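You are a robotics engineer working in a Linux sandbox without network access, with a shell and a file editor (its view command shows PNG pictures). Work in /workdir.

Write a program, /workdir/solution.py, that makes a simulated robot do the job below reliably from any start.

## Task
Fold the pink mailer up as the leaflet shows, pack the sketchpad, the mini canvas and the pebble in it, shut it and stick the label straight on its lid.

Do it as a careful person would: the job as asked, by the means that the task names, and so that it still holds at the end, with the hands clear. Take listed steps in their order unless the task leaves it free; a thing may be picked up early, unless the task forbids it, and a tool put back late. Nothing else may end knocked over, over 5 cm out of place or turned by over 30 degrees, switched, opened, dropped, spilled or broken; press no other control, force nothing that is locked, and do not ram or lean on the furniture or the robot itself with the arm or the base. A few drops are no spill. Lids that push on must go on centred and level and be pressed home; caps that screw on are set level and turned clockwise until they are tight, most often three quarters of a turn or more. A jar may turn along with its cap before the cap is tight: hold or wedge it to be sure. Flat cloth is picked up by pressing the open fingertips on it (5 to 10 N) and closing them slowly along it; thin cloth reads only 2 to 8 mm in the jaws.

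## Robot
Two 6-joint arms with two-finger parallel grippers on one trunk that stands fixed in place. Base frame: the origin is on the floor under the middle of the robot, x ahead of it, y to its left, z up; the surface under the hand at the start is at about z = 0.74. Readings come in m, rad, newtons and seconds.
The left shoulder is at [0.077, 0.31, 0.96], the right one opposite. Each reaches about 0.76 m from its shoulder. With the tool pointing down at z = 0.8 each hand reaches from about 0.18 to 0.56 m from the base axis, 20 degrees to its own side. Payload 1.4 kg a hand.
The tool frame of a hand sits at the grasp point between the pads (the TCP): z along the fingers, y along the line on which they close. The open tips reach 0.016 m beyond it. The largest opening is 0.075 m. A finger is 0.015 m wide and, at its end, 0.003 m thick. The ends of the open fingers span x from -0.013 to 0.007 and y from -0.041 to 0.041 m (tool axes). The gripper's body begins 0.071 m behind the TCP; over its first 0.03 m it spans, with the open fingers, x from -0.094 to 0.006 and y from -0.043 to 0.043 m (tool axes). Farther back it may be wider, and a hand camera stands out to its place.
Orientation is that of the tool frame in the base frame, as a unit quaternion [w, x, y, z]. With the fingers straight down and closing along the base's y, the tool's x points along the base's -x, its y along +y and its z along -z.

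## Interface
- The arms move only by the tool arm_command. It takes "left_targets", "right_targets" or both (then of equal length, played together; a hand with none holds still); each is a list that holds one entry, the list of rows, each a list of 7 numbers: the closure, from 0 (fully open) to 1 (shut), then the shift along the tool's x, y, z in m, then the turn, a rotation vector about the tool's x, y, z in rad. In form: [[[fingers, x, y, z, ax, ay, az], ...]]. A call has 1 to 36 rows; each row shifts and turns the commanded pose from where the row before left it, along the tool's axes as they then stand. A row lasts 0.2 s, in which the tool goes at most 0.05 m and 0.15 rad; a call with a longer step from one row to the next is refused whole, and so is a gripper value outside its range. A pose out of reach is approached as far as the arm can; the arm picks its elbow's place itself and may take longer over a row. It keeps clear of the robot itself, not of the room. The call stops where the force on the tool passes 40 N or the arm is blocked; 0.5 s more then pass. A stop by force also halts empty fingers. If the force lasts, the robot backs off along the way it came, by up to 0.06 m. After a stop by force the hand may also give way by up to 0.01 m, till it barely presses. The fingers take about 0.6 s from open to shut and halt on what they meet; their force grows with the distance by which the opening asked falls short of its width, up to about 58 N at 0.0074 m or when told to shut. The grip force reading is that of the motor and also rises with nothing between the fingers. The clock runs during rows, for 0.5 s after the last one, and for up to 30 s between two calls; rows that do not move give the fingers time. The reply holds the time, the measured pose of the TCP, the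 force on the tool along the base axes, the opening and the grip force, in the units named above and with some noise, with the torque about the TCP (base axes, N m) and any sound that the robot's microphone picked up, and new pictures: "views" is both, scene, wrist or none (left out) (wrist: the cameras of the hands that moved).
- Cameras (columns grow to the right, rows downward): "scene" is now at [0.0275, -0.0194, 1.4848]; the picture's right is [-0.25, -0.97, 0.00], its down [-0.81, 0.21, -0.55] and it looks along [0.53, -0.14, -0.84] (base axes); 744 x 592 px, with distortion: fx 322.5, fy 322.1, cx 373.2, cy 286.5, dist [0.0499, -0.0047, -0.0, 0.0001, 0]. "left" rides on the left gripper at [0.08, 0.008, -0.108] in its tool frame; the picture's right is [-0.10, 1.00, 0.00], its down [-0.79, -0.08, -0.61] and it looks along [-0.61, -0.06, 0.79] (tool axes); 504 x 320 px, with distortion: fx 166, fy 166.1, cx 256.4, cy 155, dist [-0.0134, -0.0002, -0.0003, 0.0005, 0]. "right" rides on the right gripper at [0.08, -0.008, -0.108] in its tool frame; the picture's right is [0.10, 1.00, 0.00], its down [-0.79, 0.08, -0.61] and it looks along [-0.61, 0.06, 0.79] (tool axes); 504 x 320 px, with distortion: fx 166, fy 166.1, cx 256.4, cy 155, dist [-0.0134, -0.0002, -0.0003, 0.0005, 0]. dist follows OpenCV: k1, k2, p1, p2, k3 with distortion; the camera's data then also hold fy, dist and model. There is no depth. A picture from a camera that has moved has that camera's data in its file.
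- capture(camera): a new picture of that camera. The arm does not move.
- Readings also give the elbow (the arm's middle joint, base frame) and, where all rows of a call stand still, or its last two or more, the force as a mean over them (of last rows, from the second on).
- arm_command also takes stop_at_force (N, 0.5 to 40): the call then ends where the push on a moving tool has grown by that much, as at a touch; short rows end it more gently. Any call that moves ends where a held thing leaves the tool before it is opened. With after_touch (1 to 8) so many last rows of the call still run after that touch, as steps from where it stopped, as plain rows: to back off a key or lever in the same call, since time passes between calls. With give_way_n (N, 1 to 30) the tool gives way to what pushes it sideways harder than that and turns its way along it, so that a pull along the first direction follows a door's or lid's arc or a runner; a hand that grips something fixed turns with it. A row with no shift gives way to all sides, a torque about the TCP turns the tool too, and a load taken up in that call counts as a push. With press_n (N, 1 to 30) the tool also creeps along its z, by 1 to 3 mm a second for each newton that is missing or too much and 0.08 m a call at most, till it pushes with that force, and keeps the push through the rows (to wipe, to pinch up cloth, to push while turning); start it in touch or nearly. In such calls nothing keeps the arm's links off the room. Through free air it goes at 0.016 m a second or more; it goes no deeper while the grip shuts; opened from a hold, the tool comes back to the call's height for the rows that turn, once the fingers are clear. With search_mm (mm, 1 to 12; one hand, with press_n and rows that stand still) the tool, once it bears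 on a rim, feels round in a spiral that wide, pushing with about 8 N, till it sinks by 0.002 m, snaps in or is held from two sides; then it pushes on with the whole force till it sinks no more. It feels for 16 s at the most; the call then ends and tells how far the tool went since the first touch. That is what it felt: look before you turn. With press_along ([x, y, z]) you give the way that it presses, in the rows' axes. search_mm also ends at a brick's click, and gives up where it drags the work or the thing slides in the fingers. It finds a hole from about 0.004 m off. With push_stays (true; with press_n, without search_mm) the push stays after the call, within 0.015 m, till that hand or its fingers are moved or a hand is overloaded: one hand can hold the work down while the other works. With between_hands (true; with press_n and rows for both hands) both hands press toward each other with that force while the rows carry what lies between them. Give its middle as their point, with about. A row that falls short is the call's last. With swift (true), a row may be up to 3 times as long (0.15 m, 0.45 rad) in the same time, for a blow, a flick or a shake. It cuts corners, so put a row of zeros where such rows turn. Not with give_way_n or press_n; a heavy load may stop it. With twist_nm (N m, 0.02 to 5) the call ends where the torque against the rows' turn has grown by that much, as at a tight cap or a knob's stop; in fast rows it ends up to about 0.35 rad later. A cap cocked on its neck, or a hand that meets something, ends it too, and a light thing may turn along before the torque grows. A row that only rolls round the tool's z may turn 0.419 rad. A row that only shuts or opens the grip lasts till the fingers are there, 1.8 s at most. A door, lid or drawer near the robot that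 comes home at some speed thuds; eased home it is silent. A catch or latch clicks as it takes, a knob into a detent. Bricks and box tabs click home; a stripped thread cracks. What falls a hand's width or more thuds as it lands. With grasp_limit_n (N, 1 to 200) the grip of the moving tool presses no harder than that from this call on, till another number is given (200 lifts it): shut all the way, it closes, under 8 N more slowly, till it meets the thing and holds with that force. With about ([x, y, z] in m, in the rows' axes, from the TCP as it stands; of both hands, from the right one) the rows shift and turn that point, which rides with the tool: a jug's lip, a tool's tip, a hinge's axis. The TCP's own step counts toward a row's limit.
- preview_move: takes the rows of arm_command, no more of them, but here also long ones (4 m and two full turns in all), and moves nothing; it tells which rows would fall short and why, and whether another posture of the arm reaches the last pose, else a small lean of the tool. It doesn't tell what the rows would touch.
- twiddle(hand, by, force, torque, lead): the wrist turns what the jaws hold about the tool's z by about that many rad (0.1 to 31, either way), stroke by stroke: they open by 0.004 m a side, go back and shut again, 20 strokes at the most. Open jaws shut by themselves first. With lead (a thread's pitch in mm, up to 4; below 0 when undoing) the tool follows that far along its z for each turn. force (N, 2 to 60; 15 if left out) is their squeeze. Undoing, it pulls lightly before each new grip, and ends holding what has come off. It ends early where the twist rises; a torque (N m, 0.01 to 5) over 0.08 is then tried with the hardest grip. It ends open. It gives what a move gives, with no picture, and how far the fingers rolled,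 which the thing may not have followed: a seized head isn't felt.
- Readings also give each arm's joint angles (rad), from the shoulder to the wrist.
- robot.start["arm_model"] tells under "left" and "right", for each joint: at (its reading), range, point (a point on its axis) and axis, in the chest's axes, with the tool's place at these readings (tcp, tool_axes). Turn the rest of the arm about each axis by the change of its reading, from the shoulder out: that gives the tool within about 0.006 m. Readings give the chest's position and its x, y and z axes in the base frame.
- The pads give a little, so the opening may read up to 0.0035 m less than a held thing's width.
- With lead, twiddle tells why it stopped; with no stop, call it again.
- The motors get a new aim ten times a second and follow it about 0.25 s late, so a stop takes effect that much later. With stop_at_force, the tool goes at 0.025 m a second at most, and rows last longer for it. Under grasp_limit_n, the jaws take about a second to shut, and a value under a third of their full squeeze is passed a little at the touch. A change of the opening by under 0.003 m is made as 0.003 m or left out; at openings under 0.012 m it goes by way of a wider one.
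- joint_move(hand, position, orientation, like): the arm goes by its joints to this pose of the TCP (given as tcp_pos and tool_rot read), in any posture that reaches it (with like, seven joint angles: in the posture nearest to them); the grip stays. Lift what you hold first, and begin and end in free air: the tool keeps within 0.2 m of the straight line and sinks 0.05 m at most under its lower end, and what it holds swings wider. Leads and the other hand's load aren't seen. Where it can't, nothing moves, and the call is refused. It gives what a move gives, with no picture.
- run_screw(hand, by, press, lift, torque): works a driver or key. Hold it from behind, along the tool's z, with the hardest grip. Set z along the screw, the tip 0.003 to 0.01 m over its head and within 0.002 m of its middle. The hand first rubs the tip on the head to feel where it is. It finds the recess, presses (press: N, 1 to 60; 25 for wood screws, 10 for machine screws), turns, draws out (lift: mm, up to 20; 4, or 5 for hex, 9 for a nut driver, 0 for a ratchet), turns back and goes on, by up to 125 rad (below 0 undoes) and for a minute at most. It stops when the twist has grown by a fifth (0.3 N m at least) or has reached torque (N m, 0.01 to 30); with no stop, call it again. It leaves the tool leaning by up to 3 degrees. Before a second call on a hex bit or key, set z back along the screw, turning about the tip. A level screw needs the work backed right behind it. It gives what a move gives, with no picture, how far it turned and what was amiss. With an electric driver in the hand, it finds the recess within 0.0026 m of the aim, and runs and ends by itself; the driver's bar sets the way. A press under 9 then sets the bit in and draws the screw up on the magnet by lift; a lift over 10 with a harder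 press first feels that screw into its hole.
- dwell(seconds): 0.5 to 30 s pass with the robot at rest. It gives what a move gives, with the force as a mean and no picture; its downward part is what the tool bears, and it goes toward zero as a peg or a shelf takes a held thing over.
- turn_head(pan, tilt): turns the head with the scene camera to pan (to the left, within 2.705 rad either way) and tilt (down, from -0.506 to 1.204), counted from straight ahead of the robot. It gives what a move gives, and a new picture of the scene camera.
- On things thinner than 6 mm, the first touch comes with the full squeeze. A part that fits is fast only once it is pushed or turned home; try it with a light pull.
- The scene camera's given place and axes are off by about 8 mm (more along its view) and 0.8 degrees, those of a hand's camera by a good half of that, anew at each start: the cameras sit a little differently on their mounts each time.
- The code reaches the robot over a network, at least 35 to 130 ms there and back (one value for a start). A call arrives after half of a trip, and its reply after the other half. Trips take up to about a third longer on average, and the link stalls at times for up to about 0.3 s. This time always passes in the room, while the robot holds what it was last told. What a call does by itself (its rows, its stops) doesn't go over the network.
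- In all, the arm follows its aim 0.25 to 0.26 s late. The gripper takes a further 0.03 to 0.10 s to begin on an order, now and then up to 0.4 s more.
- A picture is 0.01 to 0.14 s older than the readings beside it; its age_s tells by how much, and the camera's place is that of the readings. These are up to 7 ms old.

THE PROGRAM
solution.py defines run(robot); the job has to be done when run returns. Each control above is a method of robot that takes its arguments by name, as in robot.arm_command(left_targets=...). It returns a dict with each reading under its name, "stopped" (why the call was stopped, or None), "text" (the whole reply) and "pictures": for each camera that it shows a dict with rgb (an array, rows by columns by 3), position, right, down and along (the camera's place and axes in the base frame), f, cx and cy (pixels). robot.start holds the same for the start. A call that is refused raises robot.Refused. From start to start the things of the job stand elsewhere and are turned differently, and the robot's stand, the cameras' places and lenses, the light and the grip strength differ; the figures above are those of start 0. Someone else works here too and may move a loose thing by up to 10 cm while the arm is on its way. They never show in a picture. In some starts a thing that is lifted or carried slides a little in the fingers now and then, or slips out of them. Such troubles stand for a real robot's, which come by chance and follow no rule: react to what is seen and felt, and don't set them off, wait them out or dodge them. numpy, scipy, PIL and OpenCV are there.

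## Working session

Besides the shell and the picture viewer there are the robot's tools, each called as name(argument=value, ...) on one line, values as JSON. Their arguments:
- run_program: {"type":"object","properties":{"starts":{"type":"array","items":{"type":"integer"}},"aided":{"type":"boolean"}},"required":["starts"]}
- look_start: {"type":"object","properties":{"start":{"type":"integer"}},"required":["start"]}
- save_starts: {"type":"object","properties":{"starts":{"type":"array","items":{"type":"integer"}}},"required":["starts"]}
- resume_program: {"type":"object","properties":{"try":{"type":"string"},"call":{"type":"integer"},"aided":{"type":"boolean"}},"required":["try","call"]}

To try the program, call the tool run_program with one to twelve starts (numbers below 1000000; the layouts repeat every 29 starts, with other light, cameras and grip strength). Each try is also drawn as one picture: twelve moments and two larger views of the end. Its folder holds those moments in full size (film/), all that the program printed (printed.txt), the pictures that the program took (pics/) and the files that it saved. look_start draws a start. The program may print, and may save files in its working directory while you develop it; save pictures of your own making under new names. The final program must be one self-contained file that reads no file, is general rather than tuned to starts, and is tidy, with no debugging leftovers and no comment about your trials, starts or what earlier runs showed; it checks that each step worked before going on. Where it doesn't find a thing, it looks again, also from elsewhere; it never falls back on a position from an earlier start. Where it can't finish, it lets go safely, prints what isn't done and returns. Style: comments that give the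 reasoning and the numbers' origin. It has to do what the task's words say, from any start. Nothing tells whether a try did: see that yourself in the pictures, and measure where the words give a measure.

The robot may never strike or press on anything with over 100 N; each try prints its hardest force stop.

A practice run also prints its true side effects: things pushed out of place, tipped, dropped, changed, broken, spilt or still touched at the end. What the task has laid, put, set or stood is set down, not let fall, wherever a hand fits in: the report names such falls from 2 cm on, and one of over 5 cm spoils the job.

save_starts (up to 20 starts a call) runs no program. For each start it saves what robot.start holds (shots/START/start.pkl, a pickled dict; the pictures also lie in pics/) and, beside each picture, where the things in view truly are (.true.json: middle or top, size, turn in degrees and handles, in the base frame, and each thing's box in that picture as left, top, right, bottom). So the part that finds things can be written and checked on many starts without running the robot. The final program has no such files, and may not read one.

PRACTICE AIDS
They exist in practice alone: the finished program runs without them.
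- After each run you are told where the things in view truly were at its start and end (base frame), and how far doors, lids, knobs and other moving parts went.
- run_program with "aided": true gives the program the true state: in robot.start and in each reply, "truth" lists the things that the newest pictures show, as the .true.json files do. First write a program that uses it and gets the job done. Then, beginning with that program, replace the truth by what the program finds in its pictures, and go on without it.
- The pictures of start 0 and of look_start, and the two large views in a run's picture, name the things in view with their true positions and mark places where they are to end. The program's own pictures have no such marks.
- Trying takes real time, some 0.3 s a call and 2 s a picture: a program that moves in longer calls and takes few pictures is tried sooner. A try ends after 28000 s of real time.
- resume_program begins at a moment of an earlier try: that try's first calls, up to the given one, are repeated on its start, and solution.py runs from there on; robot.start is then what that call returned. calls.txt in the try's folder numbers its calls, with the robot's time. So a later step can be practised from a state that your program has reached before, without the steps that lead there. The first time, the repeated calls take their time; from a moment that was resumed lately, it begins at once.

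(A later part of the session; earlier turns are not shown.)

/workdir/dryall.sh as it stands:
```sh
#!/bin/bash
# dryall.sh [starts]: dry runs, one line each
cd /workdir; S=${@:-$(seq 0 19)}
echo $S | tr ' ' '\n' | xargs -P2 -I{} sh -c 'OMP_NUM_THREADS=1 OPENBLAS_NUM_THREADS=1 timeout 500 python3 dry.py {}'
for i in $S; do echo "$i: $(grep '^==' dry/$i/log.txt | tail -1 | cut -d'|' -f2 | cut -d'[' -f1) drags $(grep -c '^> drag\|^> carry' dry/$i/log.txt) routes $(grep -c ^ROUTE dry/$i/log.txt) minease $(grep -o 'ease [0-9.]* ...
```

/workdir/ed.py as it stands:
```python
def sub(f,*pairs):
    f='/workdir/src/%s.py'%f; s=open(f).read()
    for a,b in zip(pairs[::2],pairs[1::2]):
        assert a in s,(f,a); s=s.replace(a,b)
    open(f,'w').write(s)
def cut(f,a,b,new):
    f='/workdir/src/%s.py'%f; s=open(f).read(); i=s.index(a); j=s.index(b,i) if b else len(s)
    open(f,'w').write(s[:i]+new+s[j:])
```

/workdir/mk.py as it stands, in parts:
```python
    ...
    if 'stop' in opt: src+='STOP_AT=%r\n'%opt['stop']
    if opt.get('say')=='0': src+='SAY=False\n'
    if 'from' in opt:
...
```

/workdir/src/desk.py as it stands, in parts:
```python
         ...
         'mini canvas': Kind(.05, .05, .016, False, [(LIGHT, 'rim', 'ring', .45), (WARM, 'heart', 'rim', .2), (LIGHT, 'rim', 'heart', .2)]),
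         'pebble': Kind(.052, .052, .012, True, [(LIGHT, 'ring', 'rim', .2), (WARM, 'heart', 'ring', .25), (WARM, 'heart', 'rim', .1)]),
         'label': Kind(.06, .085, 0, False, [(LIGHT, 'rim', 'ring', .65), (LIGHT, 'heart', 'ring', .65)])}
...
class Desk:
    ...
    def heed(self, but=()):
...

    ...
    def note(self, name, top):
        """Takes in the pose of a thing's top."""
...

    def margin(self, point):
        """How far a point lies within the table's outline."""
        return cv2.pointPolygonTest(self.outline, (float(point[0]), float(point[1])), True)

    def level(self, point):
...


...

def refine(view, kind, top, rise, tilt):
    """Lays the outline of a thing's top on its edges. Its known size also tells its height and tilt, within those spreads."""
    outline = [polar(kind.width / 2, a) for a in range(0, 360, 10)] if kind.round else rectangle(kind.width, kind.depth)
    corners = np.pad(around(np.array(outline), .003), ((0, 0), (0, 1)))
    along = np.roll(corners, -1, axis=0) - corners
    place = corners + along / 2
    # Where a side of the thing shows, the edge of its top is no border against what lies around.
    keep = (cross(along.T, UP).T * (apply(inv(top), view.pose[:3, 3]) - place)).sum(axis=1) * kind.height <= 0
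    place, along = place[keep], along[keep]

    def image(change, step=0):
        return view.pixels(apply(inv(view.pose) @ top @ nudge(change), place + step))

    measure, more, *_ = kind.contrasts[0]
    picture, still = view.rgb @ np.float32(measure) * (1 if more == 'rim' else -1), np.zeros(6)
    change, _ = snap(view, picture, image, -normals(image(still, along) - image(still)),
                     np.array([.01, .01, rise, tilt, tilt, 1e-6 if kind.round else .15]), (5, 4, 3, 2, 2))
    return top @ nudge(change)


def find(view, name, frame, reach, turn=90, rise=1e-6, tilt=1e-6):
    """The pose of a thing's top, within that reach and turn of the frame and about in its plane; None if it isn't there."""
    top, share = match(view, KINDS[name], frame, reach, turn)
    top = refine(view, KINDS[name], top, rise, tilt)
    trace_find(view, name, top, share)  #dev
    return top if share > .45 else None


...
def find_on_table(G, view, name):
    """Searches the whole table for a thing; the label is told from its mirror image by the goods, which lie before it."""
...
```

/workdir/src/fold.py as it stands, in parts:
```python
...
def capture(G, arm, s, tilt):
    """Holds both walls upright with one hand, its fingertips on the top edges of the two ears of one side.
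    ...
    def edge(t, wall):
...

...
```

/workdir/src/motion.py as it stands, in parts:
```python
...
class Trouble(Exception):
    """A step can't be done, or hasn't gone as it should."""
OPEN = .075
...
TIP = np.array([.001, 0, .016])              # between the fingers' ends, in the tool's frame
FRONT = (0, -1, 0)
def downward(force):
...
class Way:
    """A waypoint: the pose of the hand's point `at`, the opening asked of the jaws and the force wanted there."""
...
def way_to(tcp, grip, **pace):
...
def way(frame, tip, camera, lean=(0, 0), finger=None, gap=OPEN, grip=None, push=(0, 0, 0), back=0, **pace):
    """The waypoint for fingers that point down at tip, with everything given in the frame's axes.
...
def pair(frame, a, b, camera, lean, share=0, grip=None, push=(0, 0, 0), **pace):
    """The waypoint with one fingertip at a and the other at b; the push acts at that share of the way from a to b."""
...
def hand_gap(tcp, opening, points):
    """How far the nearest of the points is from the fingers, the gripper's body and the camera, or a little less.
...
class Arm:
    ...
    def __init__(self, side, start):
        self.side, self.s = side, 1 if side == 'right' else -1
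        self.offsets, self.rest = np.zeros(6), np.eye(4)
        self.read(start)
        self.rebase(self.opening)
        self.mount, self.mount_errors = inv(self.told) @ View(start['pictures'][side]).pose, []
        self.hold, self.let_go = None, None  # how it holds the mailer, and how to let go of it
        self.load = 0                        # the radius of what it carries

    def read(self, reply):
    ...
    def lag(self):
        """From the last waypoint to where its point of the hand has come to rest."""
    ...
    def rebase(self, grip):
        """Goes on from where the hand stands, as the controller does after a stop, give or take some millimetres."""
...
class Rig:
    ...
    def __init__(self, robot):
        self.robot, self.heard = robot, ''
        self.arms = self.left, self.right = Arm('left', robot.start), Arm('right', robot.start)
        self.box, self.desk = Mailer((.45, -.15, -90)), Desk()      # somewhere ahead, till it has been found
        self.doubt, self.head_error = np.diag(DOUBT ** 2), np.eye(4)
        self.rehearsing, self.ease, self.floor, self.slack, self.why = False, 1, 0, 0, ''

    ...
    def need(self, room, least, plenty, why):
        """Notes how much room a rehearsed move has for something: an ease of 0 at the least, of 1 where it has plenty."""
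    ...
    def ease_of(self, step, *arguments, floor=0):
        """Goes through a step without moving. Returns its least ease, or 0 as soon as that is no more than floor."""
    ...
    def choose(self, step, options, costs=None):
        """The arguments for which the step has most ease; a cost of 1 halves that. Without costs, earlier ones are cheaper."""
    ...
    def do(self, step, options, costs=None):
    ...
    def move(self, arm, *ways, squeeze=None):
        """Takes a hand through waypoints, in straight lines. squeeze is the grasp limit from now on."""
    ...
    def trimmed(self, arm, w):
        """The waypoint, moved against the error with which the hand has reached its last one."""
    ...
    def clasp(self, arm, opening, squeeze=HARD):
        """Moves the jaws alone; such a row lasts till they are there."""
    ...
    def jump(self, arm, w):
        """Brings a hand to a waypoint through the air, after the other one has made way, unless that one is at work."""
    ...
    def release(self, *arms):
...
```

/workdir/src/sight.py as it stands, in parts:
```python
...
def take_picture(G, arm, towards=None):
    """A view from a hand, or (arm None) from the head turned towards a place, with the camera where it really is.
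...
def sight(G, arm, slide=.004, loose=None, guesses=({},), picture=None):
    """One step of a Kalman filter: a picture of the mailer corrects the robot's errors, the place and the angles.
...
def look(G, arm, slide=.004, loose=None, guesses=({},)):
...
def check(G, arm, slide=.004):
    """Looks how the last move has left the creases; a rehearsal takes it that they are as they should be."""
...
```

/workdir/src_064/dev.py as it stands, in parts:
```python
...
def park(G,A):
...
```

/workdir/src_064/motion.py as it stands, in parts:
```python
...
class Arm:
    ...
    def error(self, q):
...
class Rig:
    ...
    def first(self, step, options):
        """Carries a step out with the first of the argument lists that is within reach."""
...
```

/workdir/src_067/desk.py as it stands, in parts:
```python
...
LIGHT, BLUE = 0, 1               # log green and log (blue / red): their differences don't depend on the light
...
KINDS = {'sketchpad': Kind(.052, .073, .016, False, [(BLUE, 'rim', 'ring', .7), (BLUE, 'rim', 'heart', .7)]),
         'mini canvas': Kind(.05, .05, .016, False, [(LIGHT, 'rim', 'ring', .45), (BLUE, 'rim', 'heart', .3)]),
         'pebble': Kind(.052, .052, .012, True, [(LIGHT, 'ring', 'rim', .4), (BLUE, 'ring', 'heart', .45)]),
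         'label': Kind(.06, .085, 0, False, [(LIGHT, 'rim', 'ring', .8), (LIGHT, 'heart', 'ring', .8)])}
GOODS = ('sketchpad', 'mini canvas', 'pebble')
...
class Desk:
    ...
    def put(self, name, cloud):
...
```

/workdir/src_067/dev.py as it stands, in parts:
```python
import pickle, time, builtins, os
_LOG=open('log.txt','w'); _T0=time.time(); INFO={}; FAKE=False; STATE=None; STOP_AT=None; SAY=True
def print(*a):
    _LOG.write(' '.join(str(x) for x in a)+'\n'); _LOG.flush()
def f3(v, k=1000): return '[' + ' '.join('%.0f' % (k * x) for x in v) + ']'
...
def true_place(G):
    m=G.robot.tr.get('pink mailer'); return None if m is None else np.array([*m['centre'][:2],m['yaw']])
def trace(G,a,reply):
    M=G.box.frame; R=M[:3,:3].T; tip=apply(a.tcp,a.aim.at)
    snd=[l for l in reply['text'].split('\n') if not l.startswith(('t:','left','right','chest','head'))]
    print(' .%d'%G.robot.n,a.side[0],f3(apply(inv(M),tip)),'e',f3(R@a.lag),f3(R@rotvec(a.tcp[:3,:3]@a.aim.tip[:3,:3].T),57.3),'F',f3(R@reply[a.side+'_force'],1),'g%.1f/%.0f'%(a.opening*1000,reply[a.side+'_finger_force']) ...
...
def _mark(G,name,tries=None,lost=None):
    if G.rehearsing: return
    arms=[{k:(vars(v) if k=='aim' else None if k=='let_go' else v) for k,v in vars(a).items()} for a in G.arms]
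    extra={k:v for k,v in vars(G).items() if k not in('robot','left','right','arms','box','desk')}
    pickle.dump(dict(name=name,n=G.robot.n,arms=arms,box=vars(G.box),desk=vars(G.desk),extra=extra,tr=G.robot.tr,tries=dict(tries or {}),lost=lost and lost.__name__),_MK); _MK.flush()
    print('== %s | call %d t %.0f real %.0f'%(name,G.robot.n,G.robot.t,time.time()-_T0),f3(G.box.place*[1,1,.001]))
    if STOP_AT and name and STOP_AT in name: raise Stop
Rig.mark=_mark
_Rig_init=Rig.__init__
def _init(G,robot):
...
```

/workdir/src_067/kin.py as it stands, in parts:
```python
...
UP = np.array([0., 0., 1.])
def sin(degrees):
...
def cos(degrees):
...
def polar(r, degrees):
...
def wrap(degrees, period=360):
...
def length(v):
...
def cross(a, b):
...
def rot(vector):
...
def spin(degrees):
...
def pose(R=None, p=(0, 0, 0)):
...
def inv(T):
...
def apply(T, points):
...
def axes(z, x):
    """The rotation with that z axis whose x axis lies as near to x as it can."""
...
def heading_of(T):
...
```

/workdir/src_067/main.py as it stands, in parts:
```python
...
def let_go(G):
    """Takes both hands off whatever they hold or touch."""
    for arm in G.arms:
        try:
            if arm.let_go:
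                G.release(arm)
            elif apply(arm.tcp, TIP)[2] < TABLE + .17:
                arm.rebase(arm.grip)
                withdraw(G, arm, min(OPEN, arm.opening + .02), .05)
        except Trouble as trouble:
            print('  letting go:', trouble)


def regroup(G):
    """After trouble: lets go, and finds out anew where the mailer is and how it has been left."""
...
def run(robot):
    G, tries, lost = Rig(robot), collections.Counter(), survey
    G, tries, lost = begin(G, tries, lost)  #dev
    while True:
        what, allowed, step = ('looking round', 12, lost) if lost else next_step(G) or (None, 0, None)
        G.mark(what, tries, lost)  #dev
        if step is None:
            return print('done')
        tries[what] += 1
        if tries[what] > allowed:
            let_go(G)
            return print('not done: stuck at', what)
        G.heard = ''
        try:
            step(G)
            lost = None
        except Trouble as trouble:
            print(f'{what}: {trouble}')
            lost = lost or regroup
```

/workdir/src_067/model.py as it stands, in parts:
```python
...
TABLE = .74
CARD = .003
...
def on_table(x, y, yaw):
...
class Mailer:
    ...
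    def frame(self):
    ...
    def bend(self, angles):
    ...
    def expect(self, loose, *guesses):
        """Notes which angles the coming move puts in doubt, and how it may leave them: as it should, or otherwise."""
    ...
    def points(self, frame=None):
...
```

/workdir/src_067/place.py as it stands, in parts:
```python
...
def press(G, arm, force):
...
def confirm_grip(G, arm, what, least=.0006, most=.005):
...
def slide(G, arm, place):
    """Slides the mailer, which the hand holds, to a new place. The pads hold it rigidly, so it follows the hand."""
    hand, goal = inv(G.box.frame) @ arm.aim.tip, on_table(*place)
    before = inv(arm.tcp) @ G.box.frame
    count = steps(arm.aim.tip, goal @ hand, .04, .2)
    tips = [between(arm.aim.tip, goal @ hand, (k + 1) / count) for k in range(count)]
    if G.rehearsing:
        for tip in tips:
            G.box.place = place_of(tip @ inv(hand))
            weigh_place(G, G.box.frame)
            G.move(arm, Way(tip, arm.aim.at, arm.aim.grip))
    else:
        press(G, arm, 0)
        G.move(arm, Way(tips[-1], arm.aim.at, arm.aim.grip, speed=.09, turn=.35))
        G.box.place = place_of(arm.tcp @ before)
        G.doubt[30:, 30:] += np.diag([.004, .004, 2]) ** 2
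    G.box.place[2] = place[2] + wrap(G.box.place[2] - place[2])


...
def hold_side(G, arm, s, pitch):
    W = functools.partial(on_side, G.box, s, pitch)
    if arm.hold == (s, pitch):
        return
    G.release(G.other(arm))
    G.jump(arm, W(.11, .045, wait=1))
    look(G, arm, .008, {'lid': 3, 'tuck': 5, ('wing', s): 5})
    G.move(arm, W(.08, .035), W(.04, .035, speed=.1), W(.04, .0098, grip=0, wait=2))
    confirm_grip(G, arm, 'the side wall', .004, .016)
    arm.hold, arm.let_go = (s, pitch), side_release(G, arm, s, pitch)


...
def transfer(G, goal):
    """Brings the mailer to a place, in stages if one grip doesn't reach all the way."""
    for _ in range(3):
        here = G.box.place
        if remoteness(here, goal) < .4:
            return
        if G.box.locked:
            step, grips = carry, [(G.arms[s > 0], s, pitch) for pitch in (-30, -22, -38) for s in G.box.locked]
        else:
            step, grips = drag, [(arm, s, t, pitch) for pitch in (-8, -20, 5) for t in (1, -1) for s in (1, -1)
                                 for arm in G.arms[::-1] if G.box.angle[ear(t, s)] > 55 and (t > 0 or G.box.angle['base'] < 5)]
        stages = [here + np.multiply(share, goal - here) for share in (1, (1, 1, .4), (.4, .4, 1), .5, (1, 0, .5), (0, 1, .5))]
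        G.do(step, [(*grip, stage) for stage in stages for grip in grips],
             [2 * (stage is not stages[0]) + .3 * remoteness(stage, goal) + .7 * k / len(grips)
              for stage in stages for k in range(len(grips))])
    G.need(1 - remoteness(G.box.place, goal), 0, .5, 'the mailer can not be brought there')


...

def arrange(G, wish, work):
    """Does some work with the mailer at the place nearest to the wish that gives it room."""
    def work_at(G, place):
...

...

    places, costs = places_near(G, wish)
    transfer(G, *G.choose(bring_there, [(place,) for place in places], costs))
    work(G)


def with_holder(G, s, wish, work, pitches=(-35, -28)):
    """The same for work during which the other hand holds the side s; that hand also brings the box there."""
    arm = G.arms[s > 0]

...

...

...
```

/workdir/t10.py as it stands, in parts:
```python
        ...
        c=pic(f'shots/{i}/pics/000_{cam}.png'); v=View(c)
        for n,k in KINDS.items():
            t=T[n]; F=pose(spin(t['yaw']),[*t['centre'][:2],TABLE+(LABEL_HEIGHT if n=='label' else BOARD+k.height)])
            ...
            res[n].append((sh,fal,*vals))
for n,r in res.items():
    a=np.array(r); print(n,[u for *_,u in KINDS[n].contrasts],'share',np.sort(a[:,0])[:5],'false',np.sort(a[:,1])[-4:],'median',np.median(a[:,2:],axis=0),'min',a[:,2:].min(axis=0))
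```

```bash
cd /workdir; cat > e.py <<'E'
from ed import *
sub('desk',"""[(LIGHT, 'ring', 'rim', .2), (WARM, 'heart', 'ring', .25), (WARM, 'heart', 'rim', .1)]""","""[(LIGHT, 'ring', 'rim', .2), (WARM, 'rim', 'ring', .11), (WARM, 'heart', 'rim', .14)]""")
E
python3 e.py; sed -i "s/for n,k in KINDS.items():/for n,k in list(KINDS.items())[2:3]:/; s/for n,r in res.items():/for n,r in list(res.items())[2:3]:/" t10.py; python3 t10.py
cat > src/pack.py <<'E'


# ----------------------------------------------------------------------------------------------------------- packing

# Where each thing goes. Two columns leave room for the fingers beside the things, and for the wings and the tuck flap
# along the walls. The farther back a thing lies, the more the hand has to pitch away from the upright lid, and the
# farther before its middle (off) it is gripped.
Berth = collections.namedtuple('Berth', 'X Y pitches off')
BERTHS = {'sketchpad': Berth(-.034, .006, (30, 36), 0), 'mini canvas': Berth(.033, .028, (35,), .008),
          'pebble': Berth(.033, -.023, (17, 25), 0)}
SQUEEZE = 15                     # holds the heaviest of them, and marks none


def at_goods(top, name, pitch, off, up, gap=0, **pace):
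    """The waypoint for a grip across a thing's width, with the fingertips just clear of what it lies on."""
    return way(top, [0, -off, .0035 + .005 * sin(abs(pitch)) - KINDS[name].height + up], FRONT, (0, -pitch), gap=gap, **pace)


def symmetry(name):
    """By how many degrees a thing can be turned and offer the same grip; a round one offers one wherever it is tried."""
    kind = KINDS[name]
    return 20 if kind.round else 90 if kind.width == kind.depth else 180


def relocate(G, arm, name):
    """Looks for a thing from the hand above it. Returns whether it still lies where it lay: someone may have moved it."""
    if G.rehearsing:
        return True
    if FAKE: return True  #dev
    view, before = take_picture(G, arm)[0], G.desk.things[name]
    top = find(view, name, before, .12)
    if top is None:
        search(G, name)
        return False
    top[2, 3] = G.desk.level(top[:3, 3]) + KINDS[name].height
    top = refine(view, KINDS[name], top)
    turn = wrap(heading_of(top) - heading_of(before), symmetry(name))
    G.desk.note(name, on_table(*top[:2, 3], heading_of(before) + turn) @ pose(p=(top[2, 3] - TABLE) * UP))
    return length(top[:3, 3] - before[:3, 3]) < .025 and abs(turn) < 12


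def search(G, name):
    """Looks for a lost thing with the head camera. One that is nowhere on the table may have fallen into the box."""
    for arm in G.arms:
        G.park(arm)
    for towards in (G.desk.board[:2, 3], (.4, 0), G.box.place):
        if find_on_table(G, take_picture(G, None, towards)[0], name):
            return
    x, y, _ = G.box.place
    G.do(overview, [(G.left, x - dx, y + dy, lean) for dy in (.03, .08) for dx in (.03, .06) for lean in (0, 20)])
    if find(take_picture(G, G.left)[0], name, G.box.frame @ pose(p=(CARD + KINDS[name].height) * UP), .07) is None:
        raise Trouble(f'the {name} is not to be seen')
    G.desk.forget(name)


def pick(G, arm, name, turn, pitch, off):
    """Picks a thing up, unless it turns out to have been moved. Returns whether it did."""
    def W(*height_and_jaws, **pace):
        return at_goods(G.desk.things[name] @ pose(spin(turn)), name, pitch, off, *height_and_jaws, **pace)

    G.jump(arm, W(.06, OPEN, wait=1))
    if not relocate(G, arm, name):
        return False
    G.desk.heed(but=(name, 'board'))
    G.need(hand_gap(W(0).tcp, OPEN, G.box.points()), .003, .02, 'the mailer')
    G.move(arm, W(.022, OPEN, speed=.08, wait=1))
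    G.move(arm, G.trimmed(arm, W(0, OPEN, speed=.04)))
    G.clasp(arm, 0, SQUEEZE)
    if holds_goods(G, arm):
        arm.load, arm.put_back = .045, lambda: set_down(G, arm, W, jump=True)
        G.move(arm, W(.03, speed=.1), W(.11))
    if not holds_goods(G, arm):
        raise Trouble(f'the {name} is not in the jaws')
    return True


def holds_goods(G, arm):
    return G.rehearsing or .04 < arm.opening < .069 or FAKE


def set_down(G, arm, W, jump=False):
    """Lowers what the hand holds till it is borne, and lets go. W makes the waypoints, from their height and the jaws' gap."""
    if jump:
        G.jump(arm, W(.075, wait=1))
    G.move(arm, G.trimmed(arm, W(.03, speed=.07, wait=1)))
    if not G.rehearsing and arm.lag[2] > .012:
        raise Trouble('the thing has caught on the way down')
    G.move(arm, G.trimmed(arm, W(0, speed=.04)), W(0, push=downward(2), wait=1))
    if not holds_goods(G, arm):
        raise Trouble('the thing has slipped from the jaws')
    gap = min(OPEN, (.052 if G.rehearsing or FAKE else arm.opening) + .009)
    G.clasp(arm, gap)
    arm.load = 0
    G.move(arm, W(.03, gap, speed=.08), W(.11, gap))


def stow(G, arm, name, pitch):
    X, Y, _, off = BERTHS[name]

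    def W(*height_and_jaws, **pace):
        return at_goods(G.box.frame @ pose(p=[X, Y, CARD + KINDS[name].height]), name, pitch, off, *height_and_jaws, **pace)

    G.jump(arm, W(.095, wait=1))
    sight(G, arm, .002, {'lid': 4})
    G.move(arm, W(.075, wait=1))
    set_down(G, arm, W)
    G.desk.forget(name)
    trace_packed(G, arm, name)  #dev


def pack(G, arm, name, turn, pitch):
    if pick(G, arm, name, turn, pitch, BERTHS[name].off):
        stow(G, arm, name, pitch)


def pack_as_it_lies(G, name):
    G.do(pack, [(G.left, name, turn, pitch) for pitch in BERTHS[name].pitches for turn in range(0, 360, symmetry(name))])


def fetch(G, name):
    """Takes a thing that offers no grip fit for its berth in any way that it can, and lays it down where it does."""
    height, others = KINDS[name].height, [cloud for key, cloud in G.desk.clouds.items() if key not in (name, 'board')]
    tree = cKDTree(np.vstack([*others, G.box.points()])[:, :2])

    def lie_there(G, top):
        rim = apply(top, [(*polar(.05, a), 0) for a in range(0, 360, 45)])
        G.need(min(map(G.desk.margin, rim)), 0, .02, "the table's edge")
        G.need(tree.query(top[:2, 3])[0] * (len(set(map(G.desk.level, rim))) == 1), .055, .075, 'other things')
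        G.desk.note(name, top)
        pack_as_it_lies(G, name)

    def bring(G, turn, pitch, top):
        if pick(G, G.left, name, turn, pitch, 0):
            set_down(G, G.left, functools.partial(at_goods, top, name, pitch, 0), jump=True)
            G.desk.note(name, top)

    spots = sorted(itertools.product(np.arange(.34, .55, .03), np.arange(0, .45, .03)), key=lambda spot: math.dist(spot, (.42, .22)))
    goal, = G.choose(lie_there, [(on_table(*spot, heading) @ pose(p=(G.desk.level((*spot, 0)) - TABLE + height) * UP),)
                                 for spot in spots for heading in (-90, -120, -60)])
    # Jaws that close askew by up to 25 degrees still pass the thing, and turn it square.
    grips = list(itertools.product(range(0, 360, symmetry(name)), (0, -12, 12, -25, 25), (20, 0, 35, 48, -20)))
    G.do(bring, [(turn + skew, pitch, goal) for turn, skew, pitch in grips], [abs(skew) / 20 + abs(pitch) / 100 for _, skew, pitch in grips])


def room_to_pack(G):
    for name in GOODS:
        G.do(stow, [(G.left, name, pitch) for pitch in BERTHS[name].pitches[:1]])


def pack_goods(G, name):
    if not G.ease_of(room_to_pack, floor=.3):
        make_room(G, (.385, -.11, -125), room_to_pack)
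    if G.ease_of(pack_as_it_lies, name, floor=.15):
        pack_as_it_lies(G, name)
    else:
        fetch(G, name)
E
cat > src/shut.py <<'E'


# ------------------------------------------------------------------------------------------------------------ the lid
#
# The lid stands upright on the back wall at an angle of 0, and is shut at 90.

LID_LENGTH = .1151


def on_lid(lid, along, depth=0):
    """Y and Z of the point so far along the lid from its crease and so deep on its inner side."""
    return np.array([.059, .064]) + polar(along, 90 + lid) - polar(depth, lid)


def on_tuck(lid, tuck, r, off=0):
    """The same for the point r along the tuck flap and off its outer face."""
    return on_lid(lid, LID_LENGTH + r * cos(tuck) + off * sin(tuck), r * sin(tuck) - off * cos(tuck))


def glance(G, arm, s, loose):
    """Looks at the box from beside its lid."""
    def from_there(G, lean, Y):
        G.jump(arm, way(G.box.frame, [s * .17, Y, .15], FRONT, (s * lean, 0), gap=.05, wait=1))

    G.do(from_there, [(lean, Y) for Y in (.04, 0) for lean in (45, 30)])
    look(G, arm, .004, loose)


def fold_tuck(G, arm, s, slant, last):
    """Grips the tuck flap from its end and rolls it over; it then rests at about 48 degrees."""
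    box = G.box

    def W(lid, tuck, gap=0, back=0, **pace):
        flap = box.frame @ pose(rot([math.radians(lid + tuck), 0, 0]), [s * .056, *on_tuck(lid, tuck, .02)])
        return Way(flap @ pose(axes([-s * cos(slant), 0, -sin(slant)], -UP)), TIP + back * UP, gap, **pace)

    glance(G, arm, s, {'lid': 3, ('wing', s): 4})
    lid, rest = box.angle['lid'], 48
    G.jump(arm, W(lid, 0, .05, .1))
    G.move(arm, W(lid, 0, .045, .04, wait=1))
    G.move(arm, G.trimmed(arm, W(lid, 0, .045, speed=.1)))
    G.clasp(arm, 0)
    confirm_grip(G, arm, 'the tuck flap')
    box.expect({'lid': 4, 'tuck': 6}, {'tuck': rest})
    G.move(arm, *[W(lid - 6 * u, last * u, turn=.55) for u in np.linspace(0, 1, 7)[1:]])
    G.say('tuck', arm)  #dev
    confirm_grip(G, arm, 'the tuck flap', most=.008)
    G.move(arm, W(lid, (rest + last) / 2), W(lid, rest + 8), W(lid, rest + 8, .035), W(lid, rest + 8, .035, .1))
    box.bend({'tuck': rest})
    box.expect({})


def fold_wing(G, arm, s, lean, twist):
    """Sweeps a wing in with one finger and pinches it against the lid with the other one behind that.

    A wing has to rest at 88 to 95 degrees: with less it lands on the side wall, with more it is in the tuck flap's way.
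    Only a bend to about 168 degrees leaves that much, and the jaws' gap sets this bend whatever the arm's error.
    """
    box, name = G.box, ('wing', s)

    def V(X, depth, gap, along=.064, lid=0, push=(0, 0, 0), **pace):
        # X and depth are those of the front finger's pad.
        w = way(box.frame @ pose(spin(s * twist), [s * X, *on_lid(box.angle['lid'] + lid, along, depth)]), (0, 0, 0), (-s, 0, 0),
                (s * lean, 0), FRONT, gap, **pace)
        w.push = box.frame[:3, :3] @ np.asarray(push, float)
        return w

    def W(wing, off=.005, r=.04, force=0, up=0, **pace):
        return V(.082 + r * cos(wing) + off * sin(wing), r * sin(wing) - off * cos(wing), .062, np.interp(wing, (40, 100), (.054, .064)) + up,
                 push=force * np.array([-s * sin(wing), -cos(wing), 0]), **pace)

    G.jump(arm, W(box.angle[name], .015, .085, up=.045, wait=1))
    look(G, arm, loose={'lid': 3, name: 5})
    start = box.angle[name]
    # An unbroken crease takes up to 5.5 N and pushes the lid along before it gives. A wing that is nearly there is pinched harder.
    fresh, tight = start < 15, np.interp(start, (70, 86), (.014, .011))
    sweep = [W(a, force=np.interp(a, (0, 24, 50, 100), (2, 5.5, 4, 3.5) if fresh else (1, 2, 3, 3.5)),
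               lid=fresh * np.interp(a, (0, 24, 50, 90), (2, 12, 7, 0)), speed=.07) for a in np.linspace(start, 108, 2 + round((108 - start) / 14))]
    box.expect({'lid': 4, name: 7}, {name: 90}, {name: 62}, {name: 30})
    G.move(arm, W(start, .022, .07, up=.02), W(start, .022, speed=.1), *sweep, V(.066, .042, .046, push=(-3 * s, 0, 0), wait=1),
           V(.048, .037, .038, push=(-6 * s, 0, 0), speed=.06, wait=1), V(.042, tight - .0015, tight, speed=.05, wait=2))
    G.say('pinched', arm)  #dev
    G.move(arm, V(.05, .036, .046, speed=.08), V(.062, .064, OPEN, speed=.1), V(.1, .064, OPEN, .08), V(.14, .064, OPEN, .11, wait=1))
    check(G, arm)


def shut_lid(G, arm, X, lean):
    """One fingertip behind the lid and one on the tuck flap squeeze the two into a V and swing that down.

    The flap's end then passes inside the front wall, against which it springs and so keeps the lid shut. The V is taken
    only 24 mm from its point, since it would squirt out of a wider grip under the 8 N that break the lid's crease.
    """
    box, r = G.box, .024

    def at(p, q, share=.5, force=0, **pace):
        return pair(box.frame, [X, *p], [X, *q], (arm.s, 0, 0), (arm.s * lean, 0), share, push=downward(force), **pace)

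    def over(lid, tuck, off, up=0, **pace):
        q = on_tuck(lid, tuck, r, .002) + [0, up]
        return at(q + [r * sin(tuck) + .003 + off, 0], q, **pace)

    def wedge(lid, tuck, force, **pace):
        return at(on_lid(lid, LID_LENGTH - r, -.002), on_tuck(lid, tuck, r, .002), force=force, speed=.07, turn=.45, **pace)

    def on_top(lid, slope=8, gap=.05, off=0, speed=.05, **pace):
        p = on_lid(lid, .088, -.002 - off)
        return at(p, p - polar(gap, slope), 0, speed=speed, **pace)

    tuck = box.angle['tuck']
    G.jump(arm, over(box.angle['lid'], tuck, .025, .05, wait=1))
    look(G, arm, .006, {'lid': 3, ('wing', -1): 2, ('wing', 1): 2})
    lid, flaps = box.angle['lid'], ('tuck', ('wing', -1), ('wing', 1))
    box.expect({'lid': 5, 'tuck': 8}, {'lid': 90, **dict.fromkeys(flaps, 90)}, *[{'lid': a, 'tuck': 68} for a in (70, 45, 20, lid)])
    G.move(arm, over(lid, tuck, .025, .012), over(lid, tuck, .025, speed=.06),
           *[over(lid + more, a, off, force=force, speed=.06) for more, a, off, force in ((4, 70, .02, 3), (8, 95, .012, 5), (10, 115, .003, 6.5))],
           wedge(lid + 12, 126, 7, wait=1))
    G.say('down', arm)  #dev
    G.move(arm, wedge(20, 126, 8), wedge(30, 128, 6), wedge(42, 131, 4), wedge(54, 132, 3))
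    G.say('54', arm)  #dev
    G.move(arm, wedge(62, 132, 3), wedge(72, 126, 3))
    G.say('72', arm)  #dev
    G.move(arm, on_top(74, 30, .04, force=3), on_top(78, 12, force=3), on_top(90, force=5, speed=.04), on_top(90, force=12, wait=2),
           on_top(90, off=.003), on_top(90, off=.03), on_top(90, off=.12, speed=.2, wait=1))
    check(G, arm, .008)


def tuck_in(G):
    G.do(fold_tuck, [(G.left, -1, slant, last) for last in (115, 108) for slant in (0, 10)])


def wing_in(G, s):
    G.do(fold_wing, [(G.arms[s > 0], s, 40, twist) for twist in (12, 16, 8, 20, 4)])


def shut_box(G):
    G.do(shut_lid, [(G.right, X, lean) for X in (0, .02) for lean in (25, 32, 18)])
E
cat > src/label.py <<'E'


# ---------------------------------------------------------------------------------------------------------- the label
#
# The label's frame has Y along its long side, pointing into the feeder. Its first 24 mm stand out over the feeder's lip.

LABEL_ON_LID = np.array([.02, 0, .0655])     # as the leaflet shows it: right of the lid's middle, its long side along Y


def at_label(label, heading, camera, tilt, gap=0, back=0, up=0, **pace):
    """The waypoint with the jaws across the label's faces, 12 mm in from its edge.

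    The fingers head so many degrees to the left of its Y and dip by tilt; the camera is on their left (1) or right (-1).
    """
    ahead = np.array([-sin(heading), cos(heading), 0])
    R = axes(ahead * cos(tilt) - UP * sin(tilt), camera * cross(UP, ahead))
    return Way(label @ pose(R, np.array([.019 * sin(heading), -.0305, up]) - back * ahead), TIP, gap, **pace)


def levelled(T):
    """The pose turned the shortest way till its Z points up."""
    axis = cross(T[:3, 2], UP)
    return pose(rot(axis / max(length(axis), 1e-9) * math.acos(min(1., T[2, 2]))) @ T[:3, :3], T[:3, 3])


def peel(G, arm, heading, camera):
    def W(*jaws_and_offsets, pull=0, **pace):
        return at_label(G.desk.things['label'] @ pose(p=[0, -pull, 0]), heading, camera, 15, *jaws_and_offsets, **pace)

    # The arm's errors change with its posture, so the label is looked at with the hand as it will be for the grip.
    G.jump(arm, W(.03, .035, .06, wait=1))
    if not G.rehearsing and not FAKE:
        top = find(take_picture(G, arm)[0], 'label', G.desk.things['label'], .035, 15, rise=.006)
        if top is None:
            raise Trouble('the label is not on its feeder')
        G.desk.note('label', top)
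    G.desk.heed(but=('label',))
    G.need(hand_gap(W(.03, .035).tcp, .03, G.box.points()), .005, .025, 'the mailer')
    G.move(arm, W(.03, .035, .003, wait=1))
    G.move(arm, G.trimmed(arm, W(.03, speed=.06)))
    G.say('at label', arm)  #dev
    G.clasp(arm, 0, SQUEEZE)
    G.move(arm, W(up=.006, pull=.015, speed=.03), W(up=.02, pull=.07, speed=.05), W(up=.07, pull=.07))
    arm.load = .08


def on_label(G, arm, X, up, gap=0, **pace):
    """The waypoint for the other hand's fingertips on the label's place, X to the right of its middle."""
    return way(G.box.frame, LABEL_ON_LID + [X, 0, up], (arm.s, 0, 0), (arm.s * 25, 0), gap=gap, **pace)


def lay(G, arm, heading, camera, flip, tilt):
    """Lowers the label on the lid, its far end first. The other hand first sees how it hangs, and then holds it down."""
    other, turn, shift = G.other(arm), flip, np.zeros(3)

    def W(up, gap=0, back=0, **pace):
        return at_label(G.box.frame @ pose(spin(turn), LABEL_ON_LID + shift), heading, camera, tilt, gap, back, up, **pace)

    G.jump(arm, W(.065, wait=1))
    G.jump(other, on_label(G, other, .035, .11, wait=1))
    for _ in range(0 if G.rehearsing or FAKE else 2):
        # The label runs on from the pads and sags by some 7 degrees. Laid flat about the pads, it should be in its place.
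        expected = arm.tcp @ inv(at_label(np.eye(4), heading, camera, -7).tcp)
        picture = take_picture(G, other)
        seen = find(picture[0], 'label', expected, .03, 22, rise=.006, tilt=.12)
        if seen is None:
            arm.load = 0
            raise Trouble('the label is not in the jaws')
        sight(G, other, .002, picture=picture)
        seen = other.tcp @ inv(picture[1]) @ seen
        pads = apply(arm.tcp, TIP)
        flat = inv(G.box.frame) @ levelled(pose(seen[:3, :3], pads)) @ pose(p=(seen[:3, 3] - pads) @ seen[:3, :3])
        more = -wrap(heading_of(flat), 180)
        turn += more
        # The hand turns about the label's place, and takes the label's error round with it.
        shift[:2] = (spin(more) @ (shift + LABEL_ON_LID - flat[:3, 3]))[:2]
        trace_label(G, flat, seen)  #dev
        G.move(arm, W(.065, speed=.08, wait=1))
    G.move(arm, W(.03, speed=.05), W(.008, speed=.03))
    # The fingertips press a little way from the pads, on the part of the label that is lying.
    away = G.box.frame[:3, :3] @ spin(turn) @ [0, .012, 0]

    def P(up, **pace):
        w = on_label(G, other, .008, up, **pace)
        w.tip[:3, 3] += away
        return w

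    G.move(other, P(.04), P(.012), P(0, speed=.03), P(0, push=downward(8)))
    G.clasp(arm, .012)
    arm.load = 0
    G.desk.forget('label')
    G.move(arm, W(.012, .012, .04, speed=.03), W(.06, .012, .07))
    G.move(other, P(.005), P(.05))


def smooth(G, arm):
    """Presses the label on all over, with both fingertips at once, and then sees where it is."""
    G.jump(arm, on_label(G, arm, 0, .06, .024, wait=1))
    for gap, places in ((.024, (0, .02, -.02)), (.064, (-.02, 0, .02))):
        G.move(arm, *[on_label(G, arm, X, up, gap, push=downward(force), speed=.06)
                      for X in places for up, force in ((.01, 0), (0, 10), (.01, 0))])
    G.move(arm, on_label(G, arm, .02, .11, OPEN, wait=1))
    look(G, arm, .006, {'lid': 3})
    if not G.rehearsing and not FAKE:
        seen = find(take_picture(G, arm)[0], 'label', G.box.frame @ pose(p=LABEL_ON_LID), .05)
        if seen is None:
            raise Trouble('the label is not on the lid')
        seen = inv(G.box.frame) @ seen
        print(f'the label is {1000 * length(seen[:2, 3] - LABEL_ON_LID[:2]):.0f} mm from its place and turned by '
              f'{wrap(heading_of(seen), 180):.0f} degrees')
    G.labelled = True


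def label_grips(G):
    """The grips by which the label can be drawn off its feeder, with their ease."""
    eases = {grip: G.ease_of(peel, G.left, *grip) for grip in itertools.product(range(-105, 106, 15), (-1, 1))}
    return {grip: ease for grip, ease in eases.items() if ease > .4 * max(eases.values())}


def lay_somehow(G, heading, camera):
    G.left.load = .08
    G.do(lay, [(G.left, heading, camera, flip, tilt) for tilt in (20, 27, 35) for flip in (0, 180)])


def label_box(G, grips):
    (heading, camera) = G.choose(lay_somehow, grips, [-math.log2(ease) for ease in grips.values()])
    if not G.rehearsing:
        peel(G, G.left, heading, camera)
        lay_somehow(G, heading, camera)


def press_label(G):
    G.do(smooth, [(arm,) for arm in G.arms[::-1]])


def shut_for_label(G):
    """A shut box offers no grip, so it is shut at a place where the label can be laid on it as well."""
    def shut_and_label(G):
        shut_box(G)
        label_box(G, grips)

    G.release(*G.arms)
    grips = label_grips(G)
    make_room(G, (.39, -.11, -105), shut_and_label)
    shut_box(G)
E
cat > e.py <<'E'
from ed import *
sub('desk',"def refine(view, kind, top, rise, tilt):","def refine(view, kind, top, rise=1e-6, tilt=1e-6):",
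"""def find(view, name, frame, reach, turn=90, rise=1e-6, tilt=1e-6):""","def find(view, name, frame, reach, turn=90, **spreads):",
"refine(view, KINDS[name], top, rise, tilt)","refine(view, KINDS[name], top, **spreads)",
'''    def margin(self, point):''','''    def forget(self, name):
        self.things = {key: top for key, top in self.things.items() if key != name}
        self.put(name, [])

    def margin(self, point):''')
sub('motion',"        self.load = 0                        # the radius of what it carries","        self.load, self.put_back = 0, None   # the radius of what it carries, and how to be rid of that",
"self.robot, self.heard = robot, ''","self.robot, self.heard, self.labelled = robot, '', False")
sub('place',"""def arrange(G, wish, work):
    \"\"\"Does some work with the mailer at the place nearest to the wish that gives it room.\"\"\"""","""def make_room(G, wish, work):
    \"\"\"Brings the mailer to the place nearest to the wish that gives room for some work.\"\"\"""",
"""    transfer(G, *G.choose(bring_there, [(place,) for place in places], costs))
    work(G)""","""    transfer(G, *G.choose(bring_there, [(place,) for place in places], costs))


def arrange(G, wish, work):
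    make_room(G, wish, work)
    work(G)""",
"""    look(G, arm, .008, {'lid': 3, 'tuck': 5, ('wing', s): 5})
""","""    look(G, arm, .008, {'lid': 3, ('wing', s): 3})
    card = G.box.points()
    G.need(hand_gap(W(.04, .02).tcp, .02, card[card[:, 2] > TABLE + .08]), 0, .012, 'the lid')
""","for pitch in (-30, -22, -38) for s","for pitch in (-30, -22, -38, -44) for s")
sub('main',"""    return None


def let_go""","""    for name in GOODS:
        if name in G.desk.things:
            return 'packing the ' + name, 8, lambda G: pack_goods(G, name)
    if box.angle['lid'] < 80:
        if box.angle['tuck'] < 30:
            return 'folding the tuck flap', 4, lambda G: with_holder(G, 1, (.44, -.18, -80), tuck_in)
        for s, wish in ((-1, (.375, -.08, -90)), (1, (.385, -.1, -103))):
            if box.angle['wing', s] < 85:
                return 'folding the wings', 8, lambda G: with_holder(G, -s, wish, lambda G: wing_in(G, s))
        return 'shutting the lid', 4, shut_for_label
    if 'label' in G.desk.things:
        return 'laying the label', 4, lambda G: label_box(G, label_grips(G))
    if not G.labelled:
        return 'pressing the label on', 3, press_label
    return None


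def let_go""",
"""        try:
            if arm.let_go:
""","""        try:
            if arm.load and holds_goods(G, arm):
                arm.rebase(0)
                G.move(arm, way_to(pose(p=.05 * UP) @ arm.tcp, 0))
                arm.put_back()
            elif arm.let_go:
""","""            print('  letting go:', trouble)
""","""            print('  letting go:', trouble)
        arm.load = 0
    G.desk.heed()
""",
"""        if step is None:
            return print('done')""","""        if step is None:
            for arm in G.arms:
                G.park(arm)
            return print('done')""")
open('/workdir/src/dev.py','a').write('''def trace_packed(G,arm,name):
    if G.rehearsing or FAKE or not G.robot.tr: return
    G.robot.capture(camera=arm.side); t=G.robot.tr; M=on_table(*true_place(G))
    print('packed',name,f3(apply(inv(M),t[name]['centre'])),'%.0f'%wrap(t[name]['yaw']-heading_of(M),90),'tilt %d'%t[name].get('tilt',0))
def trace_label(G,flat,seen):
    t=G.robot.tr.get('label'); s=inv(G.box.frame)@seen
    print('label flat',f3(flat[:3,3]),'%.1f'%wrap(heading_of(flat),180),'seen',f3(s[:3,3]),'%.1f'%wrap(heading_of(s),180),'tilt %.0f'%np.degrees(np.arccos(s[2,2])),
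          *(['true',f3(apply(inv(on_table(*true_place(G))),t['centre'])),'%.1f'%wrap(t['yaw']-true_place(G)[2],180),t.get('tilt')] if t else []))
''')
sub('dev',"None if k=='let_go' else v","None if k in('let_go','put_back') else v")
E
python3 e.py; ./mk.py; time python3 dry.py 7; grep -v '^ \.' dry/7/log.txt | tail -50
```

```text
pebble [0.2, 0.11, 0.14] share [0.62 0.78 0.83 0.84 0.85] false [0.6  0.6  0.63 0.69] median [0.2  0.12 0.14] min [0.12 0.1  0.12]
built 2486
== creasing the left flap | call 57 t 166 real 1 [429 -146 -77]
> bring_there (0.429 -0.146 -77) 
> crease_top L -1 -30 32 
== raising the front wall | call 64 t 184 real 1 [429 -146 -77]
> bring_there (0.405 -0.14 -71) ease 0.83 the trunk 
> drag R 1 1 -8 (0.405 -0.14 -71) 
> raise_wall R 1 -1 -35 25 0 ease 0.84 a joint ends 
== locking the left side | call 79 t 221 real 2 [406 -139 -70]
> bring_there (0.4 -0.12 -119) ease 0.71 the other arm 
> drag R 1 1 -8 (0.4 -0.12 -119) 
> hold_base L -0.015 -0.025 (-12 -27) 
> raise_wall R 1 1 20 -42 1 ease 0.71 the other arm 
> hold_ear L -1 -33 
> capture R 1 6 
> roll_side L -1 -38 44 
== locking the right side | call 112 t 321 real 4 [402 -123 -119]
> hold_there -25 (0.42 -0.15 -90) 
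ROUTE right 112 -12 mm 3
> hook_flap R 1 -16 
> crease_top R 1 -8 32 
> roll_side R 1 -22 44 
== packing the sketchpad | call 130 t 373 real 5 [423 -155 -90]
> bring_there (0.405 -0.11 -125) 
> carry L -1 -30 (0.405 -0.11 -125) 
> pack L sketchpad 0 30 ease 0.80 other things 
== packing the mini canvas | call 148 t 407 real 5 [405 -114 -125]
> pack L mini canvas 90 35 
== packing the pebble | call 159 t 428 real 5 [405 -114 -125]
> pack L pebble 120 17 ease 0.90 out of reach 
== folding the tuck flap | call 170 t 451 real 6 [405 -114 -125]
> hold_there -35 (0.44 -0.18 -80) ease 0.98 a joint ends 
> fold_tuck L -1 0 115 ease 0.98 a joint ends 
> from_there 45 0.04 
== folding the wings | call 183 t 491 real 6 [441 -175 -80]
> hold_there -35 (0.395 -0.08 -81) ease 1.00 a joint ends 
> fold_wing L -1 40 20 
ROUTE left 186 -16 mm 4
== folding the wings | call 190 t 514 real 7 [434 -79 -81]
> hold_there -35 (0.385 -0.1 -103) ease 0.19 the lid 
> fold_wing R 1 40 12 
== shutting the lid | call 200 t 544 real 10 [383 -106 -104]
> bring_there (0.39 -0.11 -105) 
> shut_lid R 0 25 ease 0.94 the trunk 
== laying the label | call 208 t 573 real 10 [383 -106 -104]
> lay_somehow -15 -1 ease -0.19 the trunk SLACK
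> lay L -15 -1 0 35 ease -0.19 the trunk SLACK
== pressing the label on | call 222 t 610 real 11 [383 -106 -104]
> smooth R 
== None | call 228 t 632 real 11 [383 -106 -104]
done
real	0m11.268s
user	0m11.383s
sys	0m0.076s
```

```bash
cd /workdir; cat > e.py <<'E'
from ed import *
sub('label',"""    (heading, camera) = G.choose(lay_somehow, grips, [-math.log2(ease) for ease in grips.values()])
    if not G.rehearsing:
        peel(G, G.left, heading, camera)
        lay_somehow(G, heading, camera)
""","""    grip = G.choose(lay_somehow, grips, [-math.log2(ease) for ease in grips.values()])
    if not G.rehearsing:
        peel(G, G.left, *grip)
    lay_somehow(G, *grip)
""")
sub('place',"""    before = inv(arm.tcp) @ G.box.frame
    count""","    count","""        press(G, arm, 0)
""","""        press(G, arm, 0)
        before = inv(arm.tcp) @ G.box.frame
""","TABLE + .08]), 0, .012, 'the lid')","TABLE + .08]), -.003, .006, 'the lid')","pitches=(-35, -28)","pitches=(-35, -42, -28)")
E
python3 e.py; ./mk.py; time ./dryall.sh
```

```text
built 2486
0:  call 237 t 647 real 19  drags 5 routes 2 minease 0.31 a joint ends  | done;
1:  call 245 t 667 real 25  drags 6 routes 2 minease 0.29 the card meets things  | done;
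2:  call 242 t 662 real 42  drags 5 routes 1 minease 0.23 the card meets things  | done;
3:  call 249 t 671 real 37  drags 5 routes 1 minease 0.17 the card meets things  | done;
4:  call 288 t 778 real 30  drags 8 routes 2 minease 0.15 the table's edge  | locking the left side: no room to roll side: out of reach;done;
5:  call 242 t 665 real 12  drags 6 routes 2 minease 0.31 a joint ends  | done;
6:  call 246 t 678 real 24  drags 4 routes 1 minease 0.56 other things  | done;
7:  call 231 t 636 real 13  drags 4 routes 2 minease 0.59 the lid  | done;
8:  call 246 t 674 real 11  drags 6 routes 2 minease 0.59 the lid  | done;
9:  call 252 t 687 real 18  drags 7 routes 2 minease 0.31 a joint ends  | done;
10:  call 245 t 676 real 29  drags 6 routes 2 minease 0.31 other things  | done;
11:  call 242 t 654 real 17  drags 6 routes 2 minease 0.29 a joint ends  | done;
12:  call 237 t 655 real 16  drags 5 routes 2 minease 0.31 a joint ends  | done;
13:  call 247 t 664 real 27  drags 6 routes 2 minease 0.43 a joint ends  | done;
14:  call 242 t 650 real 14  drags 6 routes 2 minease 0.31 a joint ends  | done;
15:  call 264 t 693 real 61  drags 11 routes 1 minease 0.03 a joint ends  | done;
16:  call 234 t 655 real 31  drags 5 routes 1 minease 0.12 the card meets things  | done;
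17:  call 232 t 630 real 33  drags 4 routes 1 minease 0.37 the card meets things  | done;
18:  call 236 t 651 real 21  drags 4 routes 2 minease 0.31 a joint ends  | done;
19:  call 243 t 663 real 34  drags 6 routes 1 minease 0.48 the card meets things  | done;
real	4m32.751s
user	8m40.421s
sys	0m1.443s
```

```bash
cd /workdir; cat > e.py <<'E'
from ed import *
sub('dev',"    if STOP_AT and name and STOP_AT in name: raise Stop\n","    if STOP_AT and name and STOP_AT in name: raise Stop\n    if lost and tries['looking round']>=LOST_MAX: raise Stop\n","SAY=True\n","SAY=True; LOST_MAX=99\n")
s=open('/workdir/mk.py').read().replace("    if opt.get('say')","    if 'lost' in opt: src+='LOST_MAX=%s\\n'%opt['lost']\n    if opt.get('say')"); open('/workdir/mk.py','w').write(s)
E
python3 e.py; ./mk.py lost=5
```

```text
built 2488
```

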